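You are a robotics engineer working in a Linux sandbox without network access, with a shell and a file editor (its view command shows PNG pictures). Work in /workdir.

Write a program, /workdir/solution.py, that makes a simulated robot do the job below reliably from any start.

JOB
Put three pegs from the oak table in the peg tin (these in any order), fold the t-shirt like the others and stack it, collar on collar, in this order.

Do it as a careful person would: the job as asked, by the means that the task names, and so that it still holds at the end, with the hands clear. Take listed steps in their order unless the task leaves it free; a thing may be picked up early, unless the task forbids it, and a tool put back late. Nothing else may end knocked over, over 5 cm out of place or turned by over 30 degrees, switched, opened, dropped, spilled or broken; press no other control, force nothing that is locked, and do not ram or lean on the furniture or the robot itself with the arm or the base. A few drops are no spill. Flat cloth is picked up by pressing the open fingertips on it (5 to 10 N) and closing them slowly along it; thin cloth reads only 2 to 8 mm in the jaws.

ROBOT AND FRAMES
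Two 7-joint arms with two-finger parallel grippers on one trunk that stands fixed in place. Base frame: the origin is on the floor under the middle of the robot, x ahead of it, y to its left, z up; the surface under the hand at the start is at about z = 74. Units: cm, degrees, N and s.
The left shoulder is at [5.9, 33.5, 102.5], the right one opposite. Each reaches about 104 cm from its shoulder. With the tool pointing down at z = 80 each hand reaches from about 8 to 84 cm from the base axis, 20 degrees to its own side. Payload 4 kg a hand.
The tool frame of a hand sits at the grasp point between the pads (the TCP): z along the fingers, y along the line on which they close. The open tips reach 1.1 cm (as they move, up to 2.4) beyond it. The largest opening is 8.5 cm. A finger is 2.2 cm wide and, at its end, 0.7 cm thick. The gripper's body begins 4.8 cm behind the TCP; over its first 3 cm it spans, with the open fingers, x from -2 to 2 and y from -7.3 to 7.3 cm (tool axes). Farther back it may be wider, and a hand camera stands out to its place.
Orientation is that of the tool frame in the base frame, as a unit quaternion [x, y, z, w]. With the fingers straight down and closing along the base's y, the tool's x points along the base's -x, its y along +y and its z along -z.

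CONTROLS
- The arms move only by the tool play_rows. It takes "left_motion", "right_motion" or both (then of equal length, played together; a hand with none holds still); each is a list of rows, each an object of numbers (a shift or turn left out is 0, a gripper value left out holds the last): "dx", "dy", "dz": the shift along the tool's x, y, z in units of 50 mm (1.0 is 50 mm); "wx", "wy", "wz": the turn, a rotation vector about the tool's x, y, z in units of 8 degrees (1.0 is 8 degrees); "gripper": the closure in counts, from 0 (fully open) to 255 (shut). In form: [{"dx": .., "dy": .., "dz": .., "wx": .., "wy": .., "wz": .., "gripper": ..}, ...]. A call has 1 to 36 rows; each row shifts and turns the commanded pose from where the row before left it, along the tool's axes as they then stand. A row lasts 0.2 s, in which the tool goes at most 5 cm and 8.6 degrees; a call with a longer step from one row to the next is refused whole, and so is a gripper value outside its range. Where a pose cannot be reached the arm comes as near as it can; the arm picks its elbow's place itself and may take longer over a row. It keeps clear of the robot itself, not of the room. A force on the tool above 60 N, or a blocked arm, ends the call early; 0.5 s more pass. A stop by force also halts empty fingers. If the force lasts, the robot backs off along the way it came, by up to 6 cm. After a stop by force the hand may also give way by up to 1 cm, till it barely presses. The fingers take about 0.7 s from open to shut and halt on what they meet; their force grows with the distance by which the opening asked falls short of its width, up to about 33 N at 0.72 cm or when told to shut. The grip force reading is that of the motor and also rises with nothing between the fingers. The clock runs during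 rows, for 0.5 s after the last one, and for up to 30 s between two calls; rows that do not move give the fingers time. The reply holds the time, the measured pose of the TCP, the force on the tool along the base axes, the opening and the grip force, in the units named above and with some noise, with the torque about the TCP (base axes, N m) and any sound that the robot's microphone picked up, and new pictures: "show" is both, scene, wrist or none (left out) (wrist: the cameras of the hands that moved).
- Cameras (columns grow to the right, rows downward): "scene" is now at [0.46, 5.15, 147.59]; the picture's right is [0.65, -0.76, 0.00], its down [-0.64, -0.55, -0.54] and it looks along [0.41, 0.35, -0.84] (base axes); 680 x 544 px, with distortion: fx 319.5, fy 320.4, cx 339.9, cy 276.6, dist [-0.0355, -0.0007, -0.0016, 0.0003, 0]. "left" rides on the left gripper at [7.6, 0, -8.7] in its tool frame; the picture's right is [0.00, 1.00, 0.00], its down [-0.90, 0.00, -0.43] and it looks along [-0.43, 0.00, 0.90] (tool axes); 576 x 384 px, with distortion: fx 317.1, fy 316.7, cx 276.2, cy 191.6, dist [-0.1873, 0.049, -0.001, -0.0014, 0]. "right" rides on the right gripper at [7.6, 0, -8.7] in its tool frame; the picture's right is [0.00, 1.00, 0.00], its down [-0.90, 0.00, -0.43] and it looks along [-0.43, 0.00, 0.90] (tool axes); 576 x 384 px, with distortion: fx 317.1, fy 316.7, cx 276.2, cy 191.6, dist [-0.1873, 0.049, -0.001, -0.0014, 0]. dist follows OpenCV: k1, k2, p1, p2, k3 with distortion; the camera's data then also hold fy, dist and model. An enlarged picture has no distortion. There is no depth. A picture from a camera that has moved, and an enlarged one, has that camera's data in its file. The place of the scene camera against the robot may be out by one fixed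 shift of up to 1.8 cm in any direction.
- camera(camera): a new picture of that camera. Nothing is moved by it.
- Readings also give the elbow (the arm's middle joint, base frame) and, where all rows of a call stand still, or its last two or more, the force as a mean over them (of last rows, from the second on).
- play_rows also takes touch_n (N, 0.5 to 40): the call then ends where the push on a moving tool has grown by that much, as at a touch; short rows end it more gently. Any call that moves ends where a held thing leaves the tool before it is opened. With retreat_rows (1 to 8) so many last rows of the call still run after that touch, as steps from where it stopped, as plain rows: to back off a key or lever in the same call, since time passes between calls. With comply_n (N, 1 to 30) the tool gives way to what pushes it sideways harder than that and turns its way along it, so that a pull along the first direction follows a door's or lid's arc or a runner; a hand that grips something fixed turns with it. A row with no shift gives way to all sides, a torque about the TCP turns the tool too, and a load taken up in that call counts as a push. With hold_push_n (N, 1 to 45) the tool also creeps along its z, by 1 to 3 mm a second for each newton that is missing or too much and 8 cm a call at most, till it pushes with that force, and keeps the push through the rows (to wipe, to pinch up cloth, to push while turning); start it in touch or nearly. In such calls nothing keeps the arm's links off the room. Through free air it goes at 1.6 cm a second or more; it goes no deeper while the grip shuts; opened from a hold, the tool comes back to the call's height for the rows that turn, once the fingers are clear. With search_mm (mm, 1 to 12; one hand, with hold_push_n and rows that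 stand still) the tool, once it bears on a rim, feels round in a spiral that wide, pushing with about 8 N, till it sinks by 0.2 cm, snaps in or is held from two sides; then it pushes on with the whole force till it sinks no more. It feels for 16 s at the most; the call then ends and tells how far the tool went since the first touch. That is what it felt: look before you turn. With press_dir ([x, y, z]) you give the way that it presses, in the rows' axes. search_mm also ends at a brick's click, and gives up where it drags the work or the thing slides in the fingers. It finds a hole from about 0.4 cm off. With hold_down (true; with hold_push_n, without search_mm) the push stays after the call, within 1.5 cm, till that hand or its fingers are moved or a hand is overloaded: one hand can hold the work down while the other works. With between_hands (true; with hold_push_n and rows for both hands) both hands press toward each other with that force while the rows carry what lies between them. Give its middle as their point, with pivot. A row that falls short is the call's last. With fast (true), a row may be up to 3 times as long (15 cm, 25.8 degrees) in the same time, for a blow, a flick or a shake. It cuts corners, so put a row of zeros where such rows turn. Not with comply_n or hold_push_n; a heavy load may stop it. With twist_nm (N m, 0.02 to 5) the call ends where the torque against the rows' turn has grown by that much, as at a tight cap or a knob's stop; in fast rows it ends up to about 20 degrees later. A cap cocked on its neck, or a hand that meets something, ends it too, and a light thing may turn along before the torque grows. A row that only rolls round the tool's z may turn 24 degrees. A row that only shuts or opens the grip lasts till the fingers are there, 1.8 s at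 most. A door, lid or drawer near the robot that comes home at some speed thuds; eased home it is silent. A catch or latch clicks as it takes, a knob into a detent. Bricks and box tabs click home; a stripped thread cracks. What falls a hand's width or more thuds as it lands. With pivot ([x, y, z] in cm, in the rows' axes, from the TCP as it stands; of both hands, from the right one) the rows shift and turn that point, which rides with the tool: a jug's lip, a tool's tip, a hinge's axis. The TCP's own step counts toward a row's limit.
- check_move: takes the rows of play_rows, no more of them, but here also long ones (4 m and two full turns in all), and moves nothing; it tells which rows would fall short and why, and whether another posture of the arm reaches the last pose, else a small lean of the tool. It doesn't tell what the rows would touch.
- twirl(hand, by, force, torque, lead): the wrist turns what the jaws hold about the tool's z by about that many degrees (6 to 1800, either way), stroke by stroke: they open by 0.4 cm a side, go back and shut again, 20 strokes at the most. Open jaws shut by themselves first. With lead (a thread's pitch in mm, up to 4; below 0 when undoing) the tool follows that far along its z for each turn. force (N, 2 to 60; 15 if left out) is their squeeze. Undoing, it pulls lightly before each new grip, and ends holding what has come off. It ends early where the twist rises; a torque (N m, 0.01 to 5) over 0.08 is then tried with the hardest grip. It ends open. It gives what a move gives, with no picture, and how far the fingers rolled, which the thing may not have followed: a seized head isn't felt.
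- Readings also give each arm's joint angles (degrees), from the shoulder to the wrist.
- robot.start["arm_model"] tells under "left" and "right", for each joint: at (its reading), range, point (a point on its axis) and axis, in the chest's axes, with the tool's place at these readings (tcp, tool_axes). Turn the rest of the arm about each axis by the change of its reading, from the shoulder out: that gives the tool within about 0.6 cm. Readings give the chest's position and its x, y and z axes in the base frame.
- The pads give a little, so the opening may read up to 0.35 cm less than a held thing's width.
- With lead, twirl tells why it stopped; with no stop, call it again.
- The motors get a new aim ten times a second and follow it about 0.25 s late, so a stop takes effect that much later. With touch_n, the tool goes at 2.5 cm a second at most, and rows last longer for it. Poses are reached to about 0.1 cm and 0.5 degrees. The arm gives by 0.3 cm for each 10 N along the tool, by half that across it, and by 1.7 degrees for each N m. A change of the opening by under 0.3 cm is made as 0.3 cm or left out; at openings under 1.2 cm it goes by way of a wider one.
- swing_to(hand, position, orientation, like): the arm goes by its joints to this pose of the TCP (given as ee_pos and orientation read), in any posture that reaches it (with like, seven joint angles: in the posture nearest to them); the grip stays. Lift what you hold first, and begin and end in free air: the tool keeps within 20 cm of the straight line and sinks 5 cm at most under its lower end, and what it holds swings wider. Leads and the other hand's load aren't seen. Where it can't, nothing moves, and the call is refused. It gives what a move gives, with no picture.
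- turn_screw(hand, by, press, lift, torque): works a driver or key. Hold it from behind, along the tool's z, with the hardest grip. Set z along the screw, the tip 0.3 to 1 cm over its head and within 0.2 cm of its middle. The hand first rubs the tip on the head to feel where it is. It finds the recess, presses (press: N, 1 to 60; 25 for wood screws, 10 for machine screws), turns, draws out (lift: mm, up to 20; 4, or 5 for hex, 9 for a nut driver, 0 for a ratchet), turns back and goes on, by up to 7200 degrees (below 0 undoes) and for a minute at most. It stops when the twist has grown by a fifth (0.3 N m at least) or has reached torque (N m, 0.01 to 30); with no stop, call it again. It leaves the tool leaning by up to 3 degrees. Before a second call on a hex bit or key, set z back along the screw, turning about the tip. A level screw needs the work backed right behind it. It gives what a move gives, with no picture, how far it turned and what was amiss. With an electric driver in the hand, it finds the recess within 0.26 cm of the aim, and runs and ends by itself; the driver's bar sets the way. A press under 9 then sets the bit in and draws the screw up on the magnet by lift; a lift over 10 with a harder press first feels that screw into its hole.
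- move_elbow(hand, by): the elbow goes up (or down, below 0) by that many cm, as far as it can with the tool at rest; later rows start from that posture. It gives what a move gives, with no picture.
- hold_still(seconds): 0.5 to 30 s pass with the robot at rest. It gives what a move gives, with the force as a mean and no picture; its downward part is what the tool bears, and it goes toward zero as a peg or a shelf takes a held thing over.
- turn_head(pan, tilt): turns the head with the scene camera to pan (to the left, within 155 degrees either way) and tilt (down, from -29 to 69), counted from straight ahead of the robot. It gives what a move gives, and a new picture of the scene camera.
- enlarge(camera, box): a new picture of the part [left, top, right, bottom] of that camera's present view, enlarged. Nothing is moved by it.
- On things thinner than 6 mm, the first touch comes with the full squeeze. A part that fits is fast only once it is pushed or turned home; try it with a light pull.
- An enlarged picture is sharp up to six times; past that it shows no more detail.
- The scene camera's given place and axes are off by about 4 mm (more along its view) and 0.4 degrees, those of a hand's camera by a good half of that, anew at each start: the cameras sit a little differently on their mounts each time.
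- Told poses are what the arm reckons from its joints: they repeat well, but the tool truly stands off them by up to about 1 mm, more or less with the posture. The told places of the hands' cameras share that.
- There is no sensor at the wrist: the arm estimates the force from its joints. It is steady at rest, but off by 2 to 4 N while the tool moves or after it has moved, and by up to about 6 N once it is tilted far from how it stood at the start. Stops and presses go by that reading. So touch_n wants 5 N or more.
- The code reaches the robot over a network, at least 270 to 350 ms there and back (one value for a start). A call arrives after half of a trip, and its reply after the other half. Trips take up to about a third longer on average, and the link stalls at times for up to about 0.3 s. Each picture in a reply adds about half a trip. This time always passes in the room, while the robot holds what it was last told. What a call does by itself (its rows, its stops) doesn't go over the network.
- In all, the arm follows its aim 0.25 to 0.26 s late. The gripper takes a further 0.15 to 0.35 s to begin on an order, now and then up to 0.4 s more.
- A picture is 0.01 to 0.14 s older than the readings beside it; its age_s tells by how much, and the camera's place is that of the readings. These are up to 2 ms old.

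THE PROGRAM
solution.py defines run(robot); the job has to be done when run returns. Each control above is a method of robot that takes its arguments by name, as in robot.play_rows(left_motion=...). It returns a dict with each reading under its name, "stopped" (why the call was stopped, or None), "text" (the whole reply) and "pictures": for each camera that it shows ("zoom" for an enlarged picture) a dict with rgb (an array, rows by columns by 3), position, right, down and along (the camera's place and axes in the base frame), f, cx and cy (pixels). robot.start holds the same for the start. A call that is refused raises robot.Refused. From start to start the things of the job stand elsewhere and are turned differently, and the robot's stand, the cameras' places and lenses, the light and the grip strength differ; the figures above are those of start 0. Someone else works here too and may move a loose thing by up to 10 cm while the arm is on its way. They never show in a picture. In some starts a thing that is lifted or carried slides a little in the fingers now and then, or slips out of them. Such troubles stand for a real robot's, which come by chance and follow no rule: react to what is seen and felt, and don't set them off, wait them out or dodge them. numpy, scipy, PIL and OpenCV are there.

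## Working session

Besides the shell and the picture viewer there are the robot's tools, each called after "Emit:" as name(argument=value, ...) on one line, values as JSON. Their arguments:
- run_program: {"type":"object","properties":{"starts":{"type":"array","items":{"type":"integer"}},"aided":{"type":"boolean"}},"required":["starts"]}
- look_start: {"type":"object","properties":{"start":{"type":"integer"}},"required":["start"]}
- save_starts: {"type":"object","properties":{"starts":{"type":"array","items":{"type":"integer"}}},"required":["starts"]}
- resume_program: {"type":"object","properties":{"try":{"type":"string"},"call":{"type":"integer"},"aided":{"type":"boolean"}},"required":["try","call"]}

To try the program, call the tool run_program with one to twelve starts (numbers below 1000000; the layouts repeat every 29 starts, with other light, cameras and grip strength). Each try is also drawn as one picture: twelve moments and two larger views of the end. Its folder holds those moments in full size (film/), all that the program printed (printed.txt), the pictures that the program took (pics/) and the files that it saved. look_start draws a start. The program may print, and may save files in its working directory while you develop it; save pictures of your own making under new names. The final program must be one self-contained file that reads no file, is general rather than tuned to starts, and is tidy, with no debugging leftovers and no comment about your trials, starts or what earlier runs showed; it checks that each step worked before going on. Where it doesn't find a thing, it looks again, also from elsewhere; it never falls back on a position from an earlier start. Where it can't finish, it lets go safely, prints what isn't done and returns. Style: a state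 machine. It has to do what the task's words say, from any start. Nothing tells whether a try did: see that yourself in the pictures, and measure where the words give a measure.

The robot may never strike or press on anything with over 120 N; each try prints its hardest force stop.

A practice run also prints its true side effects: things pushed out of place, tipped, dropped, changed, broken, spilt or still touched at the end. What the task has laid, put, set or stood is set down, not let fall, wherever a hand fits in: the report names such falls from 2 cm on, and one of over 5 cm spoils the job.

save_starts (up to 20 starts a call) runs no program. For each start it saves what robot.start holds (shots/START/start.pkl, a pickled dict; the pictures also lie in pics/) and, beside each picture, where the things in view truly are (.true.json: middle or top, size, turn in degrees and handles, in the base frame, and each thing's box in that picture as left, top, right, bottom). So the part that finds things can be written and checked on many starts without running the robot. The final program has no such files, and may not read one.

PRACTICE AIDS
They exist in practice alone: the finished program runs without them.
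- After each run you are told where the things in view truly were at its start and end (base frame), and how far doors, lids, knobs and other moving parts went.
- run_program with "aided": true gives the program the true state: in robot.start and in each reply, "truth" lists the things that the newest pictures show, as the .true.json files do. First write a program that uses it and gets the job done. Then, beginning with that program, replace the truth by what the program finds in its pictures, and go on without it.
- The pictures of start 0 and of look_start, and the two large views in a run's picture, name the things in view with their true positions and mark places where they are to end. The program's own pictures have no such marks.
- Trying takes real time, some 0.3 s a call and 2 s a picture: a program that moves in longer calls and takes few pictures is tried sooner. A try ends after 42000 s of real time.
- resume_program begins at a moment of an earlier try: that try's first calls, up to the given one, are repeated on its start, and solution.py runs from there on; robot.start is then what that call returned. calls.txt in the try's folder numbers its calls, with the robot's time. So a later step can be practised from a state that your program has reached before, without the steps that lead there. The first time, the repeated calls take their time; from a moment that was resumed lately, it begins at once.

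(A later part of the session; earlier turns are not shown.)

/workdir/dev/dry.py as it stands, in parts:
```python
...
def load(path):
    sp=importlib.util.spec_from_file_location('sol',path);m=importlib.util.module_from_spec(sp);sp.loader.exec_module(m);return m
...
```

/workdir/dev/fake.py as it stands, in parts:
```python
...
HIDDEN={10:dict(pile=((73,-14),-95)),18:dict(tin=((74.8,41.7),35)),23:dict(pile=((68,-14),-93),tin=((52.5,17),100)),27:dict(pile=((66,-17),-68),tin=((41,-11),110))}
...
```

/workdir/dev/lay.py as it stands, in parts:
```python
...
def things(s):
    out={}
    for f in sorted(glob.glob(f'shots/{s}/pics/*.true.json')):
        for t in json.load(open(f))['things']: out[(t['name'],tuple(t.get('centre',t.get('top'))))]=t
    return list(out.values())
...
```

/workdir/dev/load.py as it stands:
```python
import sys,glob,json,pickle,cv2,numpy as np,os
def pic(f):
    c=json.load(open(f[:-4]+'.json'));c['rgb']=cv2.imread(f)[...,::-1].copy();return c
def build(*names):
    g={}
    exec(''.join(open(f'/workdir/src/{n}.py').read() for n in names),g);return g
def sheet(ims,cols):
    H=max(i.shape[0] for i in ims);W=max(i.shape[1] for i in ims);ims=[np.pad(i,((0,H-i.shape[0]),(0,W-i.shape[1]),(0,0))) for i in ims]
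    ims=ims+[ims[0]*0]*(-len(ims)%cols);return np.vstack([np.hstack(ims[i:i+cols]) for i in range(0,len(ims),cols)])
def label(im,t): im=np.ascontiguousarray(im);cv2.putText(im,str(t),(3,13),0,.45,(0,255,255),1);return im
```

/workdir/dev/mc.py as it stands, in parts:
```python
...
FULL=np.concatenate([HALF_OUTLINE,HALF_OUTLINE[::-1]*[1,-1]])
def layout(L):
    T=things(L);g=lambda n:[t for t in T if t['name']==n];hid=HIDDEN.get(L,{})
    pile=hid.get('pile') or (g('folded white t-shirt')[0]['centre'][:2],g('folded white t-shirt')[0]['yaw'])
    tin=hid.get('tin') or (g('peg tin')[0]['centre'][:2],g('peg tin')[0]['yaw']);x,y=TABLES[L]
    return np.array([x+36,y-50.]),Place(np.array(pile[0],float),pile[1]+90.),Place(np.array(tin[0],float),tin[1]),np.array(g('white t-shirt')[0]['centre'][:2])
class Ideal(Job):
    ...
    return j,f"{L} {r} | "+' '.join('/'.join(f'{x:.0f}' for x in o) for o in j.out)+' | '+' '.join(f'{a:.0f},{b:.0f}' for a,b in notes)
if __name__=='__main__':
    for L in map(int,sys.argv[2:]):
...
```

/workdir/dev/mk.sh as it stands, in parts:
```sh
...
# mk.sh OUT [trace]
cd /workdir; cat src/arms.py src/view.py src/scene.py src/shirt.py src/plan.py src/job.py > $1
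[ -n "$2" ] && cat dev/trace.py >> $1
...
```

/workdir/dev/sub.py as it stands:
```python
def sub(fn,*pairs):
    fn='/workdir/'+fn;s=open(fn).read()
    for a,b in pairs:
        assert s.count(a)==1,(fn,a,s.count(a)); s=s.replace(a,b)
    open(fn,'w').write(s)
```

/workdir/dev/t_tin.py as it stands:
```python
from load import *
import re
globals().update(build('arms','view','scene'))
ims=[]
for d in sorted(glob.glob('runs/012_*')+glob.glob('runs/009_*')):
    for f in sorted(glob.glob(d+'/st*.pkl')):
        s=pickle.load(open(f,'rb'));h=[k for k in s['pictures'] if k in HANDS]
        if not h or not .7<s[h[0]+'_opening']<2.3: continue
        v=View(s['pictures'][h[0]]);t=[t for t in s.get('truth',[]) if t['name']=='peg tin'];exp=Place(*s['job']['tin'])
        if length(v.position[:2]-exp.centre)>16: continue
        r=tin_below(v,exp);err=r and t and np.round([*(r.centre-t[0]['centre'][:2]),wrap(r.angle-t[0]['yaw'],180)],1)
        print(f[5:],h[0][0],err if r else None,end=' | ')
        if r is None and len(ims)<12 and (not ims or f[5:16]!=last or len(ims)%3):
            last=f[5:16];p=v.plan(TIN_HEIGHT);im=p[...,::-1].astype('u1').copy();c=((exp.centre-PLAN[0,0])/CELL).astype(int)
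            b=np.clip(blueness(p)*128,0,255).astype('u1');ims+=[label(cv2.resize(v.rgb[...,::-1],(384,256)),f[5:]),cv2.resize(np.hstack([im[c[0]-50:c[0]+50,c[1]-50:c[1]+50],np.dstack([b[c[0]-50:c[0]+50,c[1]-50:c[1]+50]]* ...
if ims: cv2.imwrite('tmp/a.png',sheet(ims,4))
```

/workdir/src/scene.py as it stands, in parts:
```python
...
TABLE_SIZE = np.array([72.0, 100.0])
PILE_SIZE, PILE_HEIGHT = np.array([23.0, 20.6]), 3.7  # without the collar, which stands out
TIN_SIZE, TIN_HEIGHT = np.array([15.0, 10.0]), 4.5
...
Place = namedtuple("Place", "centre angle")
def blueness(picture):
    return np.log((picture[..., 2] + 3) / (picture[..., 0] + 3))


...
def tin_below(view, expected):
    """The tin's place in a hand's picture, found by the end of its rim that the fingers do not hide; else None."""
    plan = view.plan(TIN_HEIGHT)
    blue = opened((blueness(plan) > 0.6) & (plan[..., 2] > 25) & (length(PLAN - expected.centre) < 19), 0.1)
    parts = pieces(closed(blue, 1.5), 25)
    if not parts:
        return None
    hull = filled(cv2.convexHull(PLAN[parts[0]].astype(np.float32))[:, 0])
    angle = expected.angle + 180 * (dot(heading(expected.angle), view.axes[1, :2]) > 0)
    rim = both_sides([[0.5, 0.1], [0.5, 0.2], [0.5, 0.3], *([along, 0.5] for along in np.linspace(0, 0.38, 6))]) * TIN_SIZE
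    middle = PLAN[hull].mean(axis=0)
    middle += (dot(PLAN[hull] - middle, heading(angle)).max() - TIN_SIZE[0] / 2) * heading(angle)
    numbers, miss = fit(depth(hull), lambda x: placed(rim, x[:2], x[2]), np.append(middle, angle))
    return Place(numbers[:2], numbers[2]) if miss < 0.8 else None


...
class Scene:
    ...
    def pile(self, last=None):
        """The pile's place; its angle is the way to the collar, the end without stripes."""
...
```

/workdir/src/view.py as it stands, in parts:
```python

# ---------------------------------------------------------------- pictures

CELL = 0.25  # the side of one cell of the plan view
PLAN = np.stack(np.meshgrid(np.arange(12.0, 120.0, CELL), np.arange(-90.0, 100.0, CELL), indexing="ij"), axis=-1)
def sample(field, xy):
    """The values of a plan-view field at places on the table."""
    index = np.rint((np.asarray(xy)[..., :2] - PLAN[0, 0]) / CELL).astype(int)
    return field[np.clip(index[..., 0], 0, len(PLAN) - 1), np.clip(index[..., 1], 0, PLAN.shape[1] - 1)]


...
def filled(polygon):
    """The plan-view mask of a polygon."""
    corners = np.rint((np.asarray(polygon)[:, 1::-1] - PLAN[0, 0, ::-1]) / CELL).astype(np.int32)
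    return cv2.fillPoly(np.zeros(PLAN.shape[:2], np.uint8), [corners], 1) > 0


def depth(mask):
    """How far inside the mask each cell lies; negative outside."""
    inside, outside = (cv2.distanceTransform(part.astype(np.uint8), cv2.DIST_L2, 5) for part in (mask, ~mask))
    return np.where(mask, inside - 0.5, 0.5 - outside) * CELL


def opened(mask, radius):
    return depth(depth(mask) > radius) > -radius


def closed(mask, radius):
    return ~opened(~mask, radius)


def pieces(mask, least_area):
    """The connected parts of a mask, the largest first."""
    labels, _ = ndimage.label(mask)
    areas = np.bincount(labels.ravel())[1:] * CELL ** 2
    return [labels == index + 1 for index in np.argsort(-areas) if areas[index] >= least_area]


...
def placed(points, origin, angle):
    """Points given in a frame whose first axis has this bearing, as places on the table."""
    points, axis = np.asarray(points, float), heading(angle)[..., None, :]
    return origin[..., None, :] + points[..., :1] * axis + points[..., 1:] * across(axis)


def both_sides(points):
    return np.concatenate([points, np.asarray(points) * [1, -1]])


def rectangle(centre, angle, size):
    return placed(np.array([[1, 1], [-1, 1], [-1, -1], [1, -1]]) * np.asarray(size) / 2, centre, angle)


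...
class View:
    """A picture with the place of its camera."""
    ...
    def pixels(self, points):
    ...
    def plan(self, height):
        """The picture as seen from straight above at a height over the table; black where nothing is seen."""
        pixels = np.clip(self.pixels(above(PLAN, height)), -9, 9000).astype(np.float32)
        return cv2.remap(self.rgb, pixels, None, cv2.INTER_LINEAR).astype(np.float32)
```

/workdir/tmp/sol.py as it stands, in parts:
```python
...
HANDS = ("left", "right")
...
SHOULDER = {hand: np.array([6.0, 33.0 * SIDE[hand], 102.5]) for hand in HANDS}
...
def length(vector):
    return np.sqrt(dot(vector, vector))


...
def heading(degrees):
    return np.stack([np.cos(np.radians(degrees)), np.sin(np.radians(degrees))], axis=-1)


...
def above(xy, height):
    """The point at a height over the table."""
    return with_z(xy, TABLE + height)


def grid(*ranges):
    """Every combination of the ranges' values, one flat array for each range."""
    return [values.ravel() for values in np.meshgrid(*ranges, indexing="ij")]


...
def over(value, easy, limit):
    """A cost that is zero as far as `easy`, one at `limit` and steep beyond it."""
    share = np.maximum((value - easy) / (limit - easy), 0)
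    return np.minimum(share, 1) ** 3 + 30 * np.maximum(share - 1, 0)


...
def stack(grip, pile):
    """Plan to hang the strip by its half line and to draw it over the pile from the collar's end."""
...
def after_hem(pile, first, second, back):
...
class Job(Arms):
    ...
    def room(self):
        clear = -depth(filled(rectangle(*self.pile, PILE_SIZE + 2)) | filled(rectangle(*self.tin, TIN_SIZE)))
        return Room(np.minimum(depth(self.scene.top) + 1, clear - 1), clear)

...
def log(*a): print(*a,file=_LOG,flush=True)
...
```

```bash
cd /workdir; export OMP_NUM_THREADS=1 OPENBLAS_NUM_THREADS=1; python3 - <<'EOF'
import sys;sys.path.insert(0,'dev')
from load import *
globals().update(build('arms','view','scene'))
s=pickle.load(open('runs/012_start15/st046.pkl','rb'));v=View(s['pictures']['right']);exp=Place(*s['job']['tin']);plan=v.plan(TIN_HEIGHT)
c=((exp.centre-PLAN[0,0])/CELL).astype(int);ims=[]
cut=lambda m:cv2.resize(np.dstack([m[c[0]-50:c[0]+50,c[1]-50:c[1]+50].astype('u1')]*3),None,fx=3,fy=3,interpolation=0)
for m in (blueness(plan)>.6,plan[...,2]>25,(blueness(plan)>.6)&(plan[...,2]>25),opened((blueness(plan)>.6)&(plan[...,2]>25),.1),closed(opened((blueness(plan)>.6)&(plan[...,2]>25),.1),1.5)): ims.append(cut(m*255));print([p.sum()/16 for p in pieces(m,5)][:4])
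cv2.imwrite('tmp/a.png',sheet(ims,5))
EOF
```

```text
[np.float64(21.0), np.float64(16.6875)]
[np.float64(849.8125), np.float64(29.625), np.float64(20.1875)]
[np.float64(16.8125), np.float64(12.1875)]
[np.float64(16.8125), np.float64(12.1875)]
[np.float64(22.25), np.float64(17.8125)]
```

```bash
cd /workdir; export OMP_NUM_THREADS=1 OPENBLAS_NUM_THREADS=1; python3 - <<'EOF'
import sys;sys.path.insert(0,'dev')
from load import *
globals().update(build('arms','view','scene'))
for f in ['012_start15/st046','012_start8/st046','012_start14/st033','012_start12/st018','012_start21/st032','012_start25/st018','009_start13/st019','009_start16/st019','009_start17/st019','009_start19/st019','009_start20/st019','009_start7/st029']:
    s=pickle.load(open(f'runs/{f}.pkl','rb'));h=[k for k in s['pictures'] if k in HANDS][0];v=View(s['pictures'][h]);t=[t for t in s['truth'] if t['name']=='peg tin'][0];plan=v.plan(TIN_HEIGHT);b=blueness(plan)
    seen=plan.sum(-1)>0;d=depth(filled(rectangle(np.array(t['centre'][:2]),t['yaw'],TIN_SIZE)));near=seen&(length(PLAN-t['centre'][:2])<19)
    print(f,'all',np.median(b[near]).round(2),'p25',np.percentile(b[near],25).round(2),'outside max',np.percentile(b[near&(d<-1)&(plan[...,2]>25)],[99,99.9]).round(2),'rim',np.percentile(b[seen&(d>.2)&(d<.8)&(plan[...,2]>25)],[30,50,80]).round(2))
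EOF
```

```text
012_start15/st046 all -0.6 p25 -0.83 outside max [0.16 0.2 ] rim [0.67 0.93 1.13]
012_start8/st046 all -0.35 p25 -0.81 outside max [0.23 0.37] rim [0.1  0.79 1.06]
012_start14/st033 all -0.64 p25 -0.84 outside max [-0.1   0.04] rim [0.18 0.78 1.2 ]
012_start12/st018 all -0.69 p25 -0.87 outside max [0.03 0.08] rim [0.54 0.82 1.17]
012_start21/st032 all -0.31 p25 -0.76 outside max [0.15 0.21] rim [0.69 0.99 1.22]
012_start25/st018 all -0.48 p25 -0.72 outside max [0.07 0.17] rim [0.57 0.9  1.2 ]
009_start13/st019 all -0.63 p25 -0.78 outside max [-0.09  0.03] rim [0.57 1.04 1.22]
009_start16/st019 all -0.09 p25 -0.52 outside max [0.27 0.34] rim [0.34 0.97 1.38]
009_start17/st019 all -0.64 p25 -0.76 outside max [-0.12 -0.07] rim [0.47 0.8  1.21]
009_start19/st019 all -0.42 p25 -0.75 outside max [0.13 0.17] rim [0.67 1.04 1.25]
009_start20/st019 all -0.36 p25 -0.68 outside max [0.19 0.25] rim [0.52 1.14 1.35]
009_start7/st029 all -0.21 p25 -0.56 outside max [0.2  0.27] rim [-0.19  0.5   1.1 ]
```

```bash
cd /workdir; export OMP_NUM_THREADS=1 OPENBLAS_NUM_THREADS=1; python3 - <<'EOF'
import sys;sys.path.insert(0,'dev')
from sub import sub
sub('src/scene.py',('''(blueness(plan) > 0.6) & (plan[..., 2] > 25) & (length(PLAN - expected.centre) < 19), 0.1)
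    parts = pieces(closed(blue, 1.5), 25)''','''(blueness(plan) > 0.47) & (plan[..., 2] > 20) & (length(PLAN - expected.centre) < 19), 0.2)
    parts = pieces(closed(blue, 5), 25)'''))
EOF
python3 dev/t_tin.py | sed 's/_start/./g; s/.pkl//g; s/  */ /g' | tr '|' '\n' | awk '{gsub(/[\[\]]/," "); if ($3=="None" || ($3*$3+$4*$4)>0.3 || $5*$5>6) print}' | tr '\n' '|'; echo
python3 - <<'EOF'
import re,glob,numpy as np
for d in sorted(glob.glob('/workdir/runs/009_*')+glob.glob('/workdir/runs/012_*')):
    L=open(d+'/log.txt').read().split('\n');out=[]
    for i,l in enumerate(L):
        if l.startswith('== pinch'): sp=float(l.split(',')[-2])
        if "['touch_n']" in l and ' l:' in l and ' r:' in l and L[i-2].startswith('== lay'):
            P=np.array([eval(x) for x in re.findall(r'[lr]:(\[[^\]]*\])',l)]);F=np.array([eval(x) for x in re.findall(r'F(\[[^\]]*\])',l)]);u=(P[0]-P[1]);s=np.linalg.norm(u);u/=s
            nxt=next((m for m in L[i:] if 'TRUE' in m),None);end=next(m for m in L[i+1:] if m.startswith('#') and 'play_rows' in m)
            E=np.array([eval(x) for x in re.findall(r'[lr]:(\[[^\]]*\])',end)]);who=''
            if nxt:
                K=np.array(eval(nxt[nxt.index('[['):nxt.index(']]')+2]));who=' '.join(f"{np.argmin(D)+1}({D.min():.0f})" for D in np.linalg.norm(K[None,:,:2]-E[:,None,:2],axis=2))
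            out.append(f"{sp:.0f}>{s:.0f}{'T' if 'stopped' in l else ''} F{(F[1]-F[0])@u/2:.0f} {who}")
    print(d[-11:],' | '.join(out))
EOF
```

```text
 009.19/st034 r   0.1 0.7 -0.6  | 012.12/st034 r   0.1 0.6 -0.2  | 012.14/st048 r   0.2 0.7 -0.7  | 012.8/st046 r  -0. -0.6 4.8  | 012.8/st061 r  -0. -0.6 4.8  |
009_start13 51>57 F1 4(2) 2(2) | 52>53T F4 4(2) 3(3) | 31>32 F1 1(2) 2(3)
009_start16 52>58T F-1 3(19) | 48>50T F-1 4(8) 4(56) | 49>49T F3 3(6) 1(1) | 32>35T F3 3(7) 2(2) | 31>32 F-0 1(4) 2(1)
009_start17 46>52 F0  | 50>53T F3  | 32>32 F2 
009_start19 52>57 F2 4(2) 2(4) | 50>52T F2 4(3) 3(2) | 31>32 F-0 1(3) 2(3)
009_start20 52>53T F4 4(3) 3(2) | 32>32 F1 1(4) 2(3) | 50>54T F5 4(16) 2(6) | 47>48T F3 
/009_start7 47>52T F0 4(2) 2(6) | 49>53T F1 4(5) 3(5) | 32>32 F-1 1(3) 2(2)
012_start12 49>48T F2 4(3) 3(2) | 40>43T F2 4(1) 1(8) | 50>53T F2 3(5) 1(0) | 49>49T F2 3(3) 4(2) | 31>32 F1 4(6) 1(3) | 32>32 F-0 4(4) 1(3) | 38>40T F1 3(4) 2(1)
012_start14 48>49T F5 4(2) 3(3) | 30>32 F3 1(4) 2(1) | 22>26 F3 4(13) 3(10) | 45>44T F2 4(7) 1(2) | 39>41T F3 3(3) 2(6) | 45>43T F3 4(12) 1(4)
012_start15 48>50T F2 4(3) 3(3) | 35>37T F3 4(2) 1(2) | 49>52T F3 4(11) 2(4) | 40>40T F3 
012_start21 50>55T F3 4(2) 2(1) | 47>50T F3 4(3) 3(2) | 31>32 F1 2(2) 3(10) | 33>33 F1 2(3) 3(7) | 39>38T F1 1(3) 4(2) | 39>39T F4 2(5) 3(11) | 48>52T F3 4(7) 2(2) | 48>49T F3 
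012_start25 47>53T F3 4(1) 2(5) | 48>49T F2 4(5) 3(2) | 30>31T F0 1(2) 2(4)
/012_start8 
```

```bash
cd /workdir; export OMP_NUM_THREADS=1 OPENBLAS_NUM_THREADS=1; cat > dev/best.py <<'EOF'
"""best.py: the best flat place in every layout."""
from mc import *
from load import sheet,label
import cv2
def canvas(j,L):
    im=np.full((230,330,3),255,'u1');P=lambda p:np.stack([(90-np.asarray(p)[...,1])*2,(115-np.asarray(p)[...,0])*2],-1).round().astype('i4')
    def poly(p,c,t=1): cv2.polylines(im,[P(p)],True,c,t)
    poly(rectangle(j.table,0.,TABLE_SIZE),(0,90,160));poly(rectangle(*j.pile,PILE_SIZE),(0,0,0));poly(rectangle(*j.tin,TIN_SIZE),(255,0,0));poly([j.pile.centre,j.pile.centre+12*heading(j.pile.angle)],(0,0,0))
    for h in HANDS: cv2.circle(im,P(SHOULDER[h][:2]).tolist(),4,(0,0,255),-1)
    cv2.circle(im,P(SHOULDER['right'][:2]).tolist(),170,(200,200,200));cv2.circle(im,P(SHOULDER['left'][:2]).tolist(),170,(200,200,200));cv2.circle(im,P(j.heap).tolist(),20,(0,200,200))
    return im,poly
if __name__=='__main__':
    ims=[]
    for L in range(29):
        j=Ideal(L);room=j.room();M=PLAN[::16,::16][room.cloth[::16,::16]>2];i,a=grid(np.arange(len(M)),np.arange(-180.,180,15));m=M[i]
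        fp=both_sides([[x,y*s] for x,y in ((0,17),(14,17),(28,18),(37,22),(43,15),(47,5)) for s in(1,.5)])
        c=5*over(-sample(room.cloth,placed(fp,m,a)),-4,3).mean(-1);k=c<3;m,a,c=m[k],a[k],c[k]
        v=c+after_hem(j.pile,m+heading(a+90),m-heading(a+90),a);im,poly=canvas(j,L);b=v.argmin();poly(placed(FULL,m[b],a[b]),(0,160,0),2)
        cv2.putText(im,f'{L}: {v[b]:.1f} c{c[b]:.1f} n{(v<5).sum()}',(3,14),0,.5,(0,0,0));ims.append(cv2.resize(im,None,fx=.8,fy=.8,interpolation=cv2.INTER_AREA))
    cv2.imwrite('tmp/a.png',sheet(ims,6))
EOF
time python3 dev/best.py
```

```text
real	1m12.708s
user	1m4.047s
sys	0m8.041s
```

View /workdir/tmp/a.png

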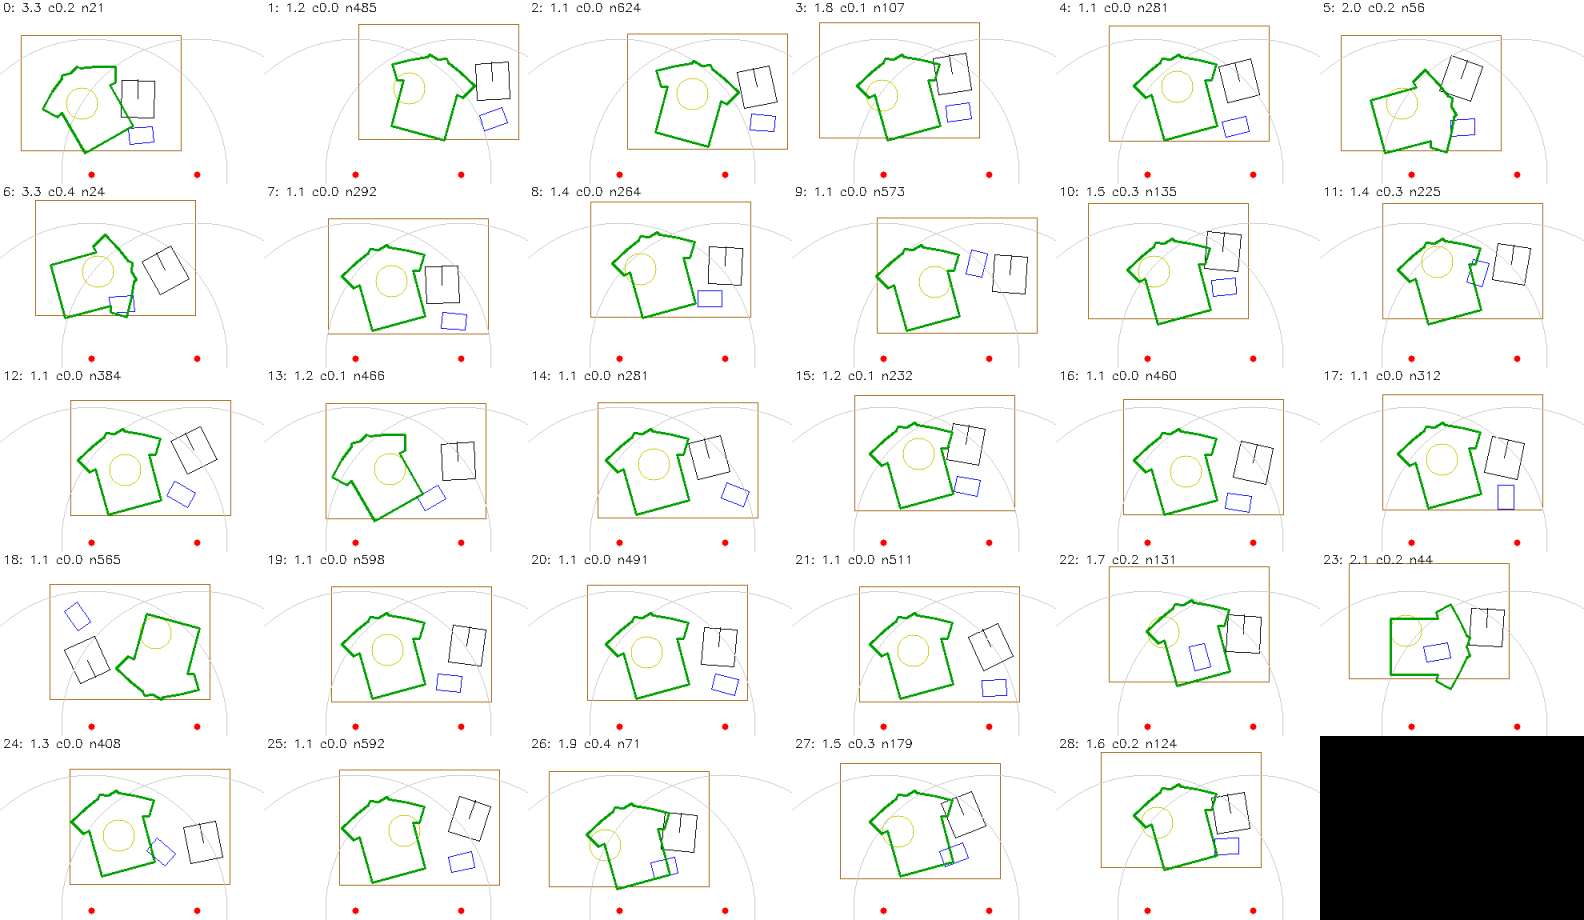

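```bash
cd /workdir; export OMP_NUM_THREADS=1 OPENBLAS_NUM_THREADS=1; cat > dev/packet.py <<'EOF'
"""packet.py RUNS: the finished packet from above in the true pile's frame (lines: pile, and 2.5 cm round it)."""
from load import *
import re
globals().update(build('arms','view'))
from lay import things
from fake import HIDDEN
def pile(L):
    t=[t for t in things(L) if t['name']=='folded white t-shirt'];p=HIDDEN.get(L,{}).get('pile') or (t[0]['centre'][:2],t[0]['yaw']);return np.array(p[0],float),p[1]+90.
def top(v,c,a,z,px=10,half=18):
    X,Y=np.meshgrid(np.arange(half,-half,-1/px),np.arange(half,-half,-1/px),indexing='ij');P=placed(np.stack([X,Y],-1).reshape(-1,2),c,a).reshape(*X.shape,2)
    im=cv2.remap(v.rgb[...,::-1].copy(),v.pixels(above(P,z)).astype('f4'),None,cv2.INTER_LINEAR)
    for g,col in((0,(0,200,0)),(2.5,(0,0,255))): cv2.rectangle(im,(int((half-10.75-g)*px),int((half-12.2-g)*px)),(int((half+10.75+g)*px),int((half+12.2+g)*px)),col,1)
    return im
if __name__=='__main__':
    ims=[]
    for d in sys.argv[1:]:
        c,a=pile(int(d.split('start')[1])%29);F=sorted(glob.glob(d+'/st*.pkl'));S=[pickle.load(open(f,'rb')) for f in F[-4:]]
        s=pickle.load(open(F[4],'rb'));cor=S[-1]['job']['correction'];ims.append(label(top(View(list(s['pictures'].values())[0],cor),c,a,3.9),'before'))
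        for s in (S[0],S[2],S[3]):
            k,p=list(s['pictures'].items())[0];ims.append(label(top(View(p,cor if k in('zoom','scene') else 0.),c,a,5.6),d[-11:]+k))
    cv2.imwrite('tmp/a.png',sheet(ims,4))
EOF
python3 dev/packet.py runs/012_start25; grep -A12 '^== lay (.*5.5' runs/012_start25/log.txt | cut -c1-220 | head -8; python3 - <<'EOF'
import pickle,glob
s=pickle.load(open(sorted(glob.glob('/workdir/runs/012_start25/st*.pkl'))[-2],'rb'))
for t in s['truth']: print(t) if 'shirt' in t['name'] else 0
EOF
```

```text
== lay ('cost', 3.0, 'end', [[54.4, -34.7], 74.5, 5.5], 'back', -15.5)
#148 play_rows21 [] t=433.7 real=6559 l:[80.9, -34.9, 102.1] ln74 j3=-2 F[-2.1, 0.3, -1.0] o0.76 r:[77.0, -48.0, 102.4] ln39 j3=-26 F[1.2, 1.6, -1.7] o0.68 
#149 enlarge
   TRUE [[80.5, -38.1, 81.5], [77.5, -44.4, 80.6], [80.1, -41.2, 90.6], [80.0, -38.6, 90.0]] [82.5, -44.7, 84.7] 0.12 105.7
#150 play_rows15 [] t=438.1 real=6681 l:[55.1, -26.4, 87.9] ln32 j3=-16 F[-1.2, -0.7, -0.4] o3.04 r:[51.6, -41.7, 87.9] ln16 j3=-18 F[-0.6, -1.6, -0.1] o3.0 
== check_stack
#151 play_rows2 ['fast'] t=439.4 real=6690 l:[55.0, -26.5, 89.0] ln39 j3=-39 F[0.4, -0.4, -0.9] o3.04 r:[51.6, -41.6, 89.0] ln16 j3=-19 F[-1.1, -1.5, 1.3] o3.0 
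#152 play_rows20 ['fast'] t=445.0 real=6700 l:[20.4, 76.7, 104.1] ln16 j3=-24 F[0.0, 0.6, 1.3] o3.04 r:[20.2, -76.7, 104.1] ln16 j3=-3 F[0.1, -0.4, 1.4] o3.0 
{'name': 'white t-shirt', 'centre': [61.9, -36.7, 79.4], 'corners': [[49.1, -43.2, 79.2], [72.1, -49.6, 79.1], [76.3, -29.5, 78.3], [54.7, -24.1, 79.6]], 'top_z': 81.7, 'own_corners': [[74.9, -34.6, 79.6], [74.0, -43.7, 79.3], [67.0, -37.5, 79.6], [67.0, -35.5, 79.1]], 'lies_open': 0.29, 'neck': [72.1, -41.9, 79.0]}
{'name': 'folded white t-shirt', 'centre': [63.4, -38.1, 77.1], 'size': [21.5, 24.4, 2.1], 'yaw': -108.0, 'tilt': 0, 'foot_top_z': [76.1, 78.1]}
{'name': 'folded white t-shirt', 'centre': [64.4, -38.1, 75.0], 'size': [21.5, 24.4, 2.1], 'yaw': -110.0, 'tilt': 0, 'foot_top_z': [73.8, 76.2]}
```

```bash
cd /workdir; ls; wc -l src/*.py dev/*.py dev/*.sh; ls runs | tail -30
```

```text
__pycache__
dev
pics
runs
shots
solution.py
src
start0
tmp
   301 src/arms.py
   462 src/job.py
   216 src/plan.py
   165 src/scene.py
    80 src/shirt.py
   109 src/view.py
   223 dev/arms_old.py
     9 dev/balls.py
    16 dev/balls2.py
    20 dev/best.py
    11 dev/cal.py
    62 dev/cam.py
   163 dev/cloth.py
    22 dev/data.py
    20 dev/dry.py
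     9 dev/ends.py
   162 dev/exp2.py
   200 dev/fake.py
    10 dev/films.py
    15 dev/grid.py
   145 dev/jit.py
    39 dev/kin.py
    74 dev/lab4.py
    25 dev/lay.py
   132 dev/lib0.py
    10 dev/load.py
    54 dev/mc.py
    11 dev/mont.py
    21 dev/packet.py
    15 dev/pinches.py
    18 dev/rec1.py
    24 dev/rec2.py
    20 dev/rec3.py
    19 dev/rec4.py
    43 dev/rig.py
    28 dev/seq.py
     4 dev/short.py
    20 dev/show.py
     5 dev/sub.py
     8 dev/t_col.py
    15 dev/t_peg.py
    12 dev/t_scene.py
    25 dev/t_shirt.py
    16 dev/t_tin.py
    16 dev/t_tip.py
    14 dev/tops.py
    51 dev/trace.py
    51 dev/trace0.py
     3 dev/lg.sh
     5 dev/mk.sh
  3198 total
006_start17
006_start19
006_start20
006_start7
007_start16
007_start17
007_start19
007_start20
007_start21
007_start7
008_start16
008_start17
008_start19
008_start20
008_start21
008_start7
009_start13
009_start16
009_start17
009_start19
009_start20
009_start7
010_start7
011_start19
012_start12
012_start14
012_start15
012_start21
012_start25
012_start8
```

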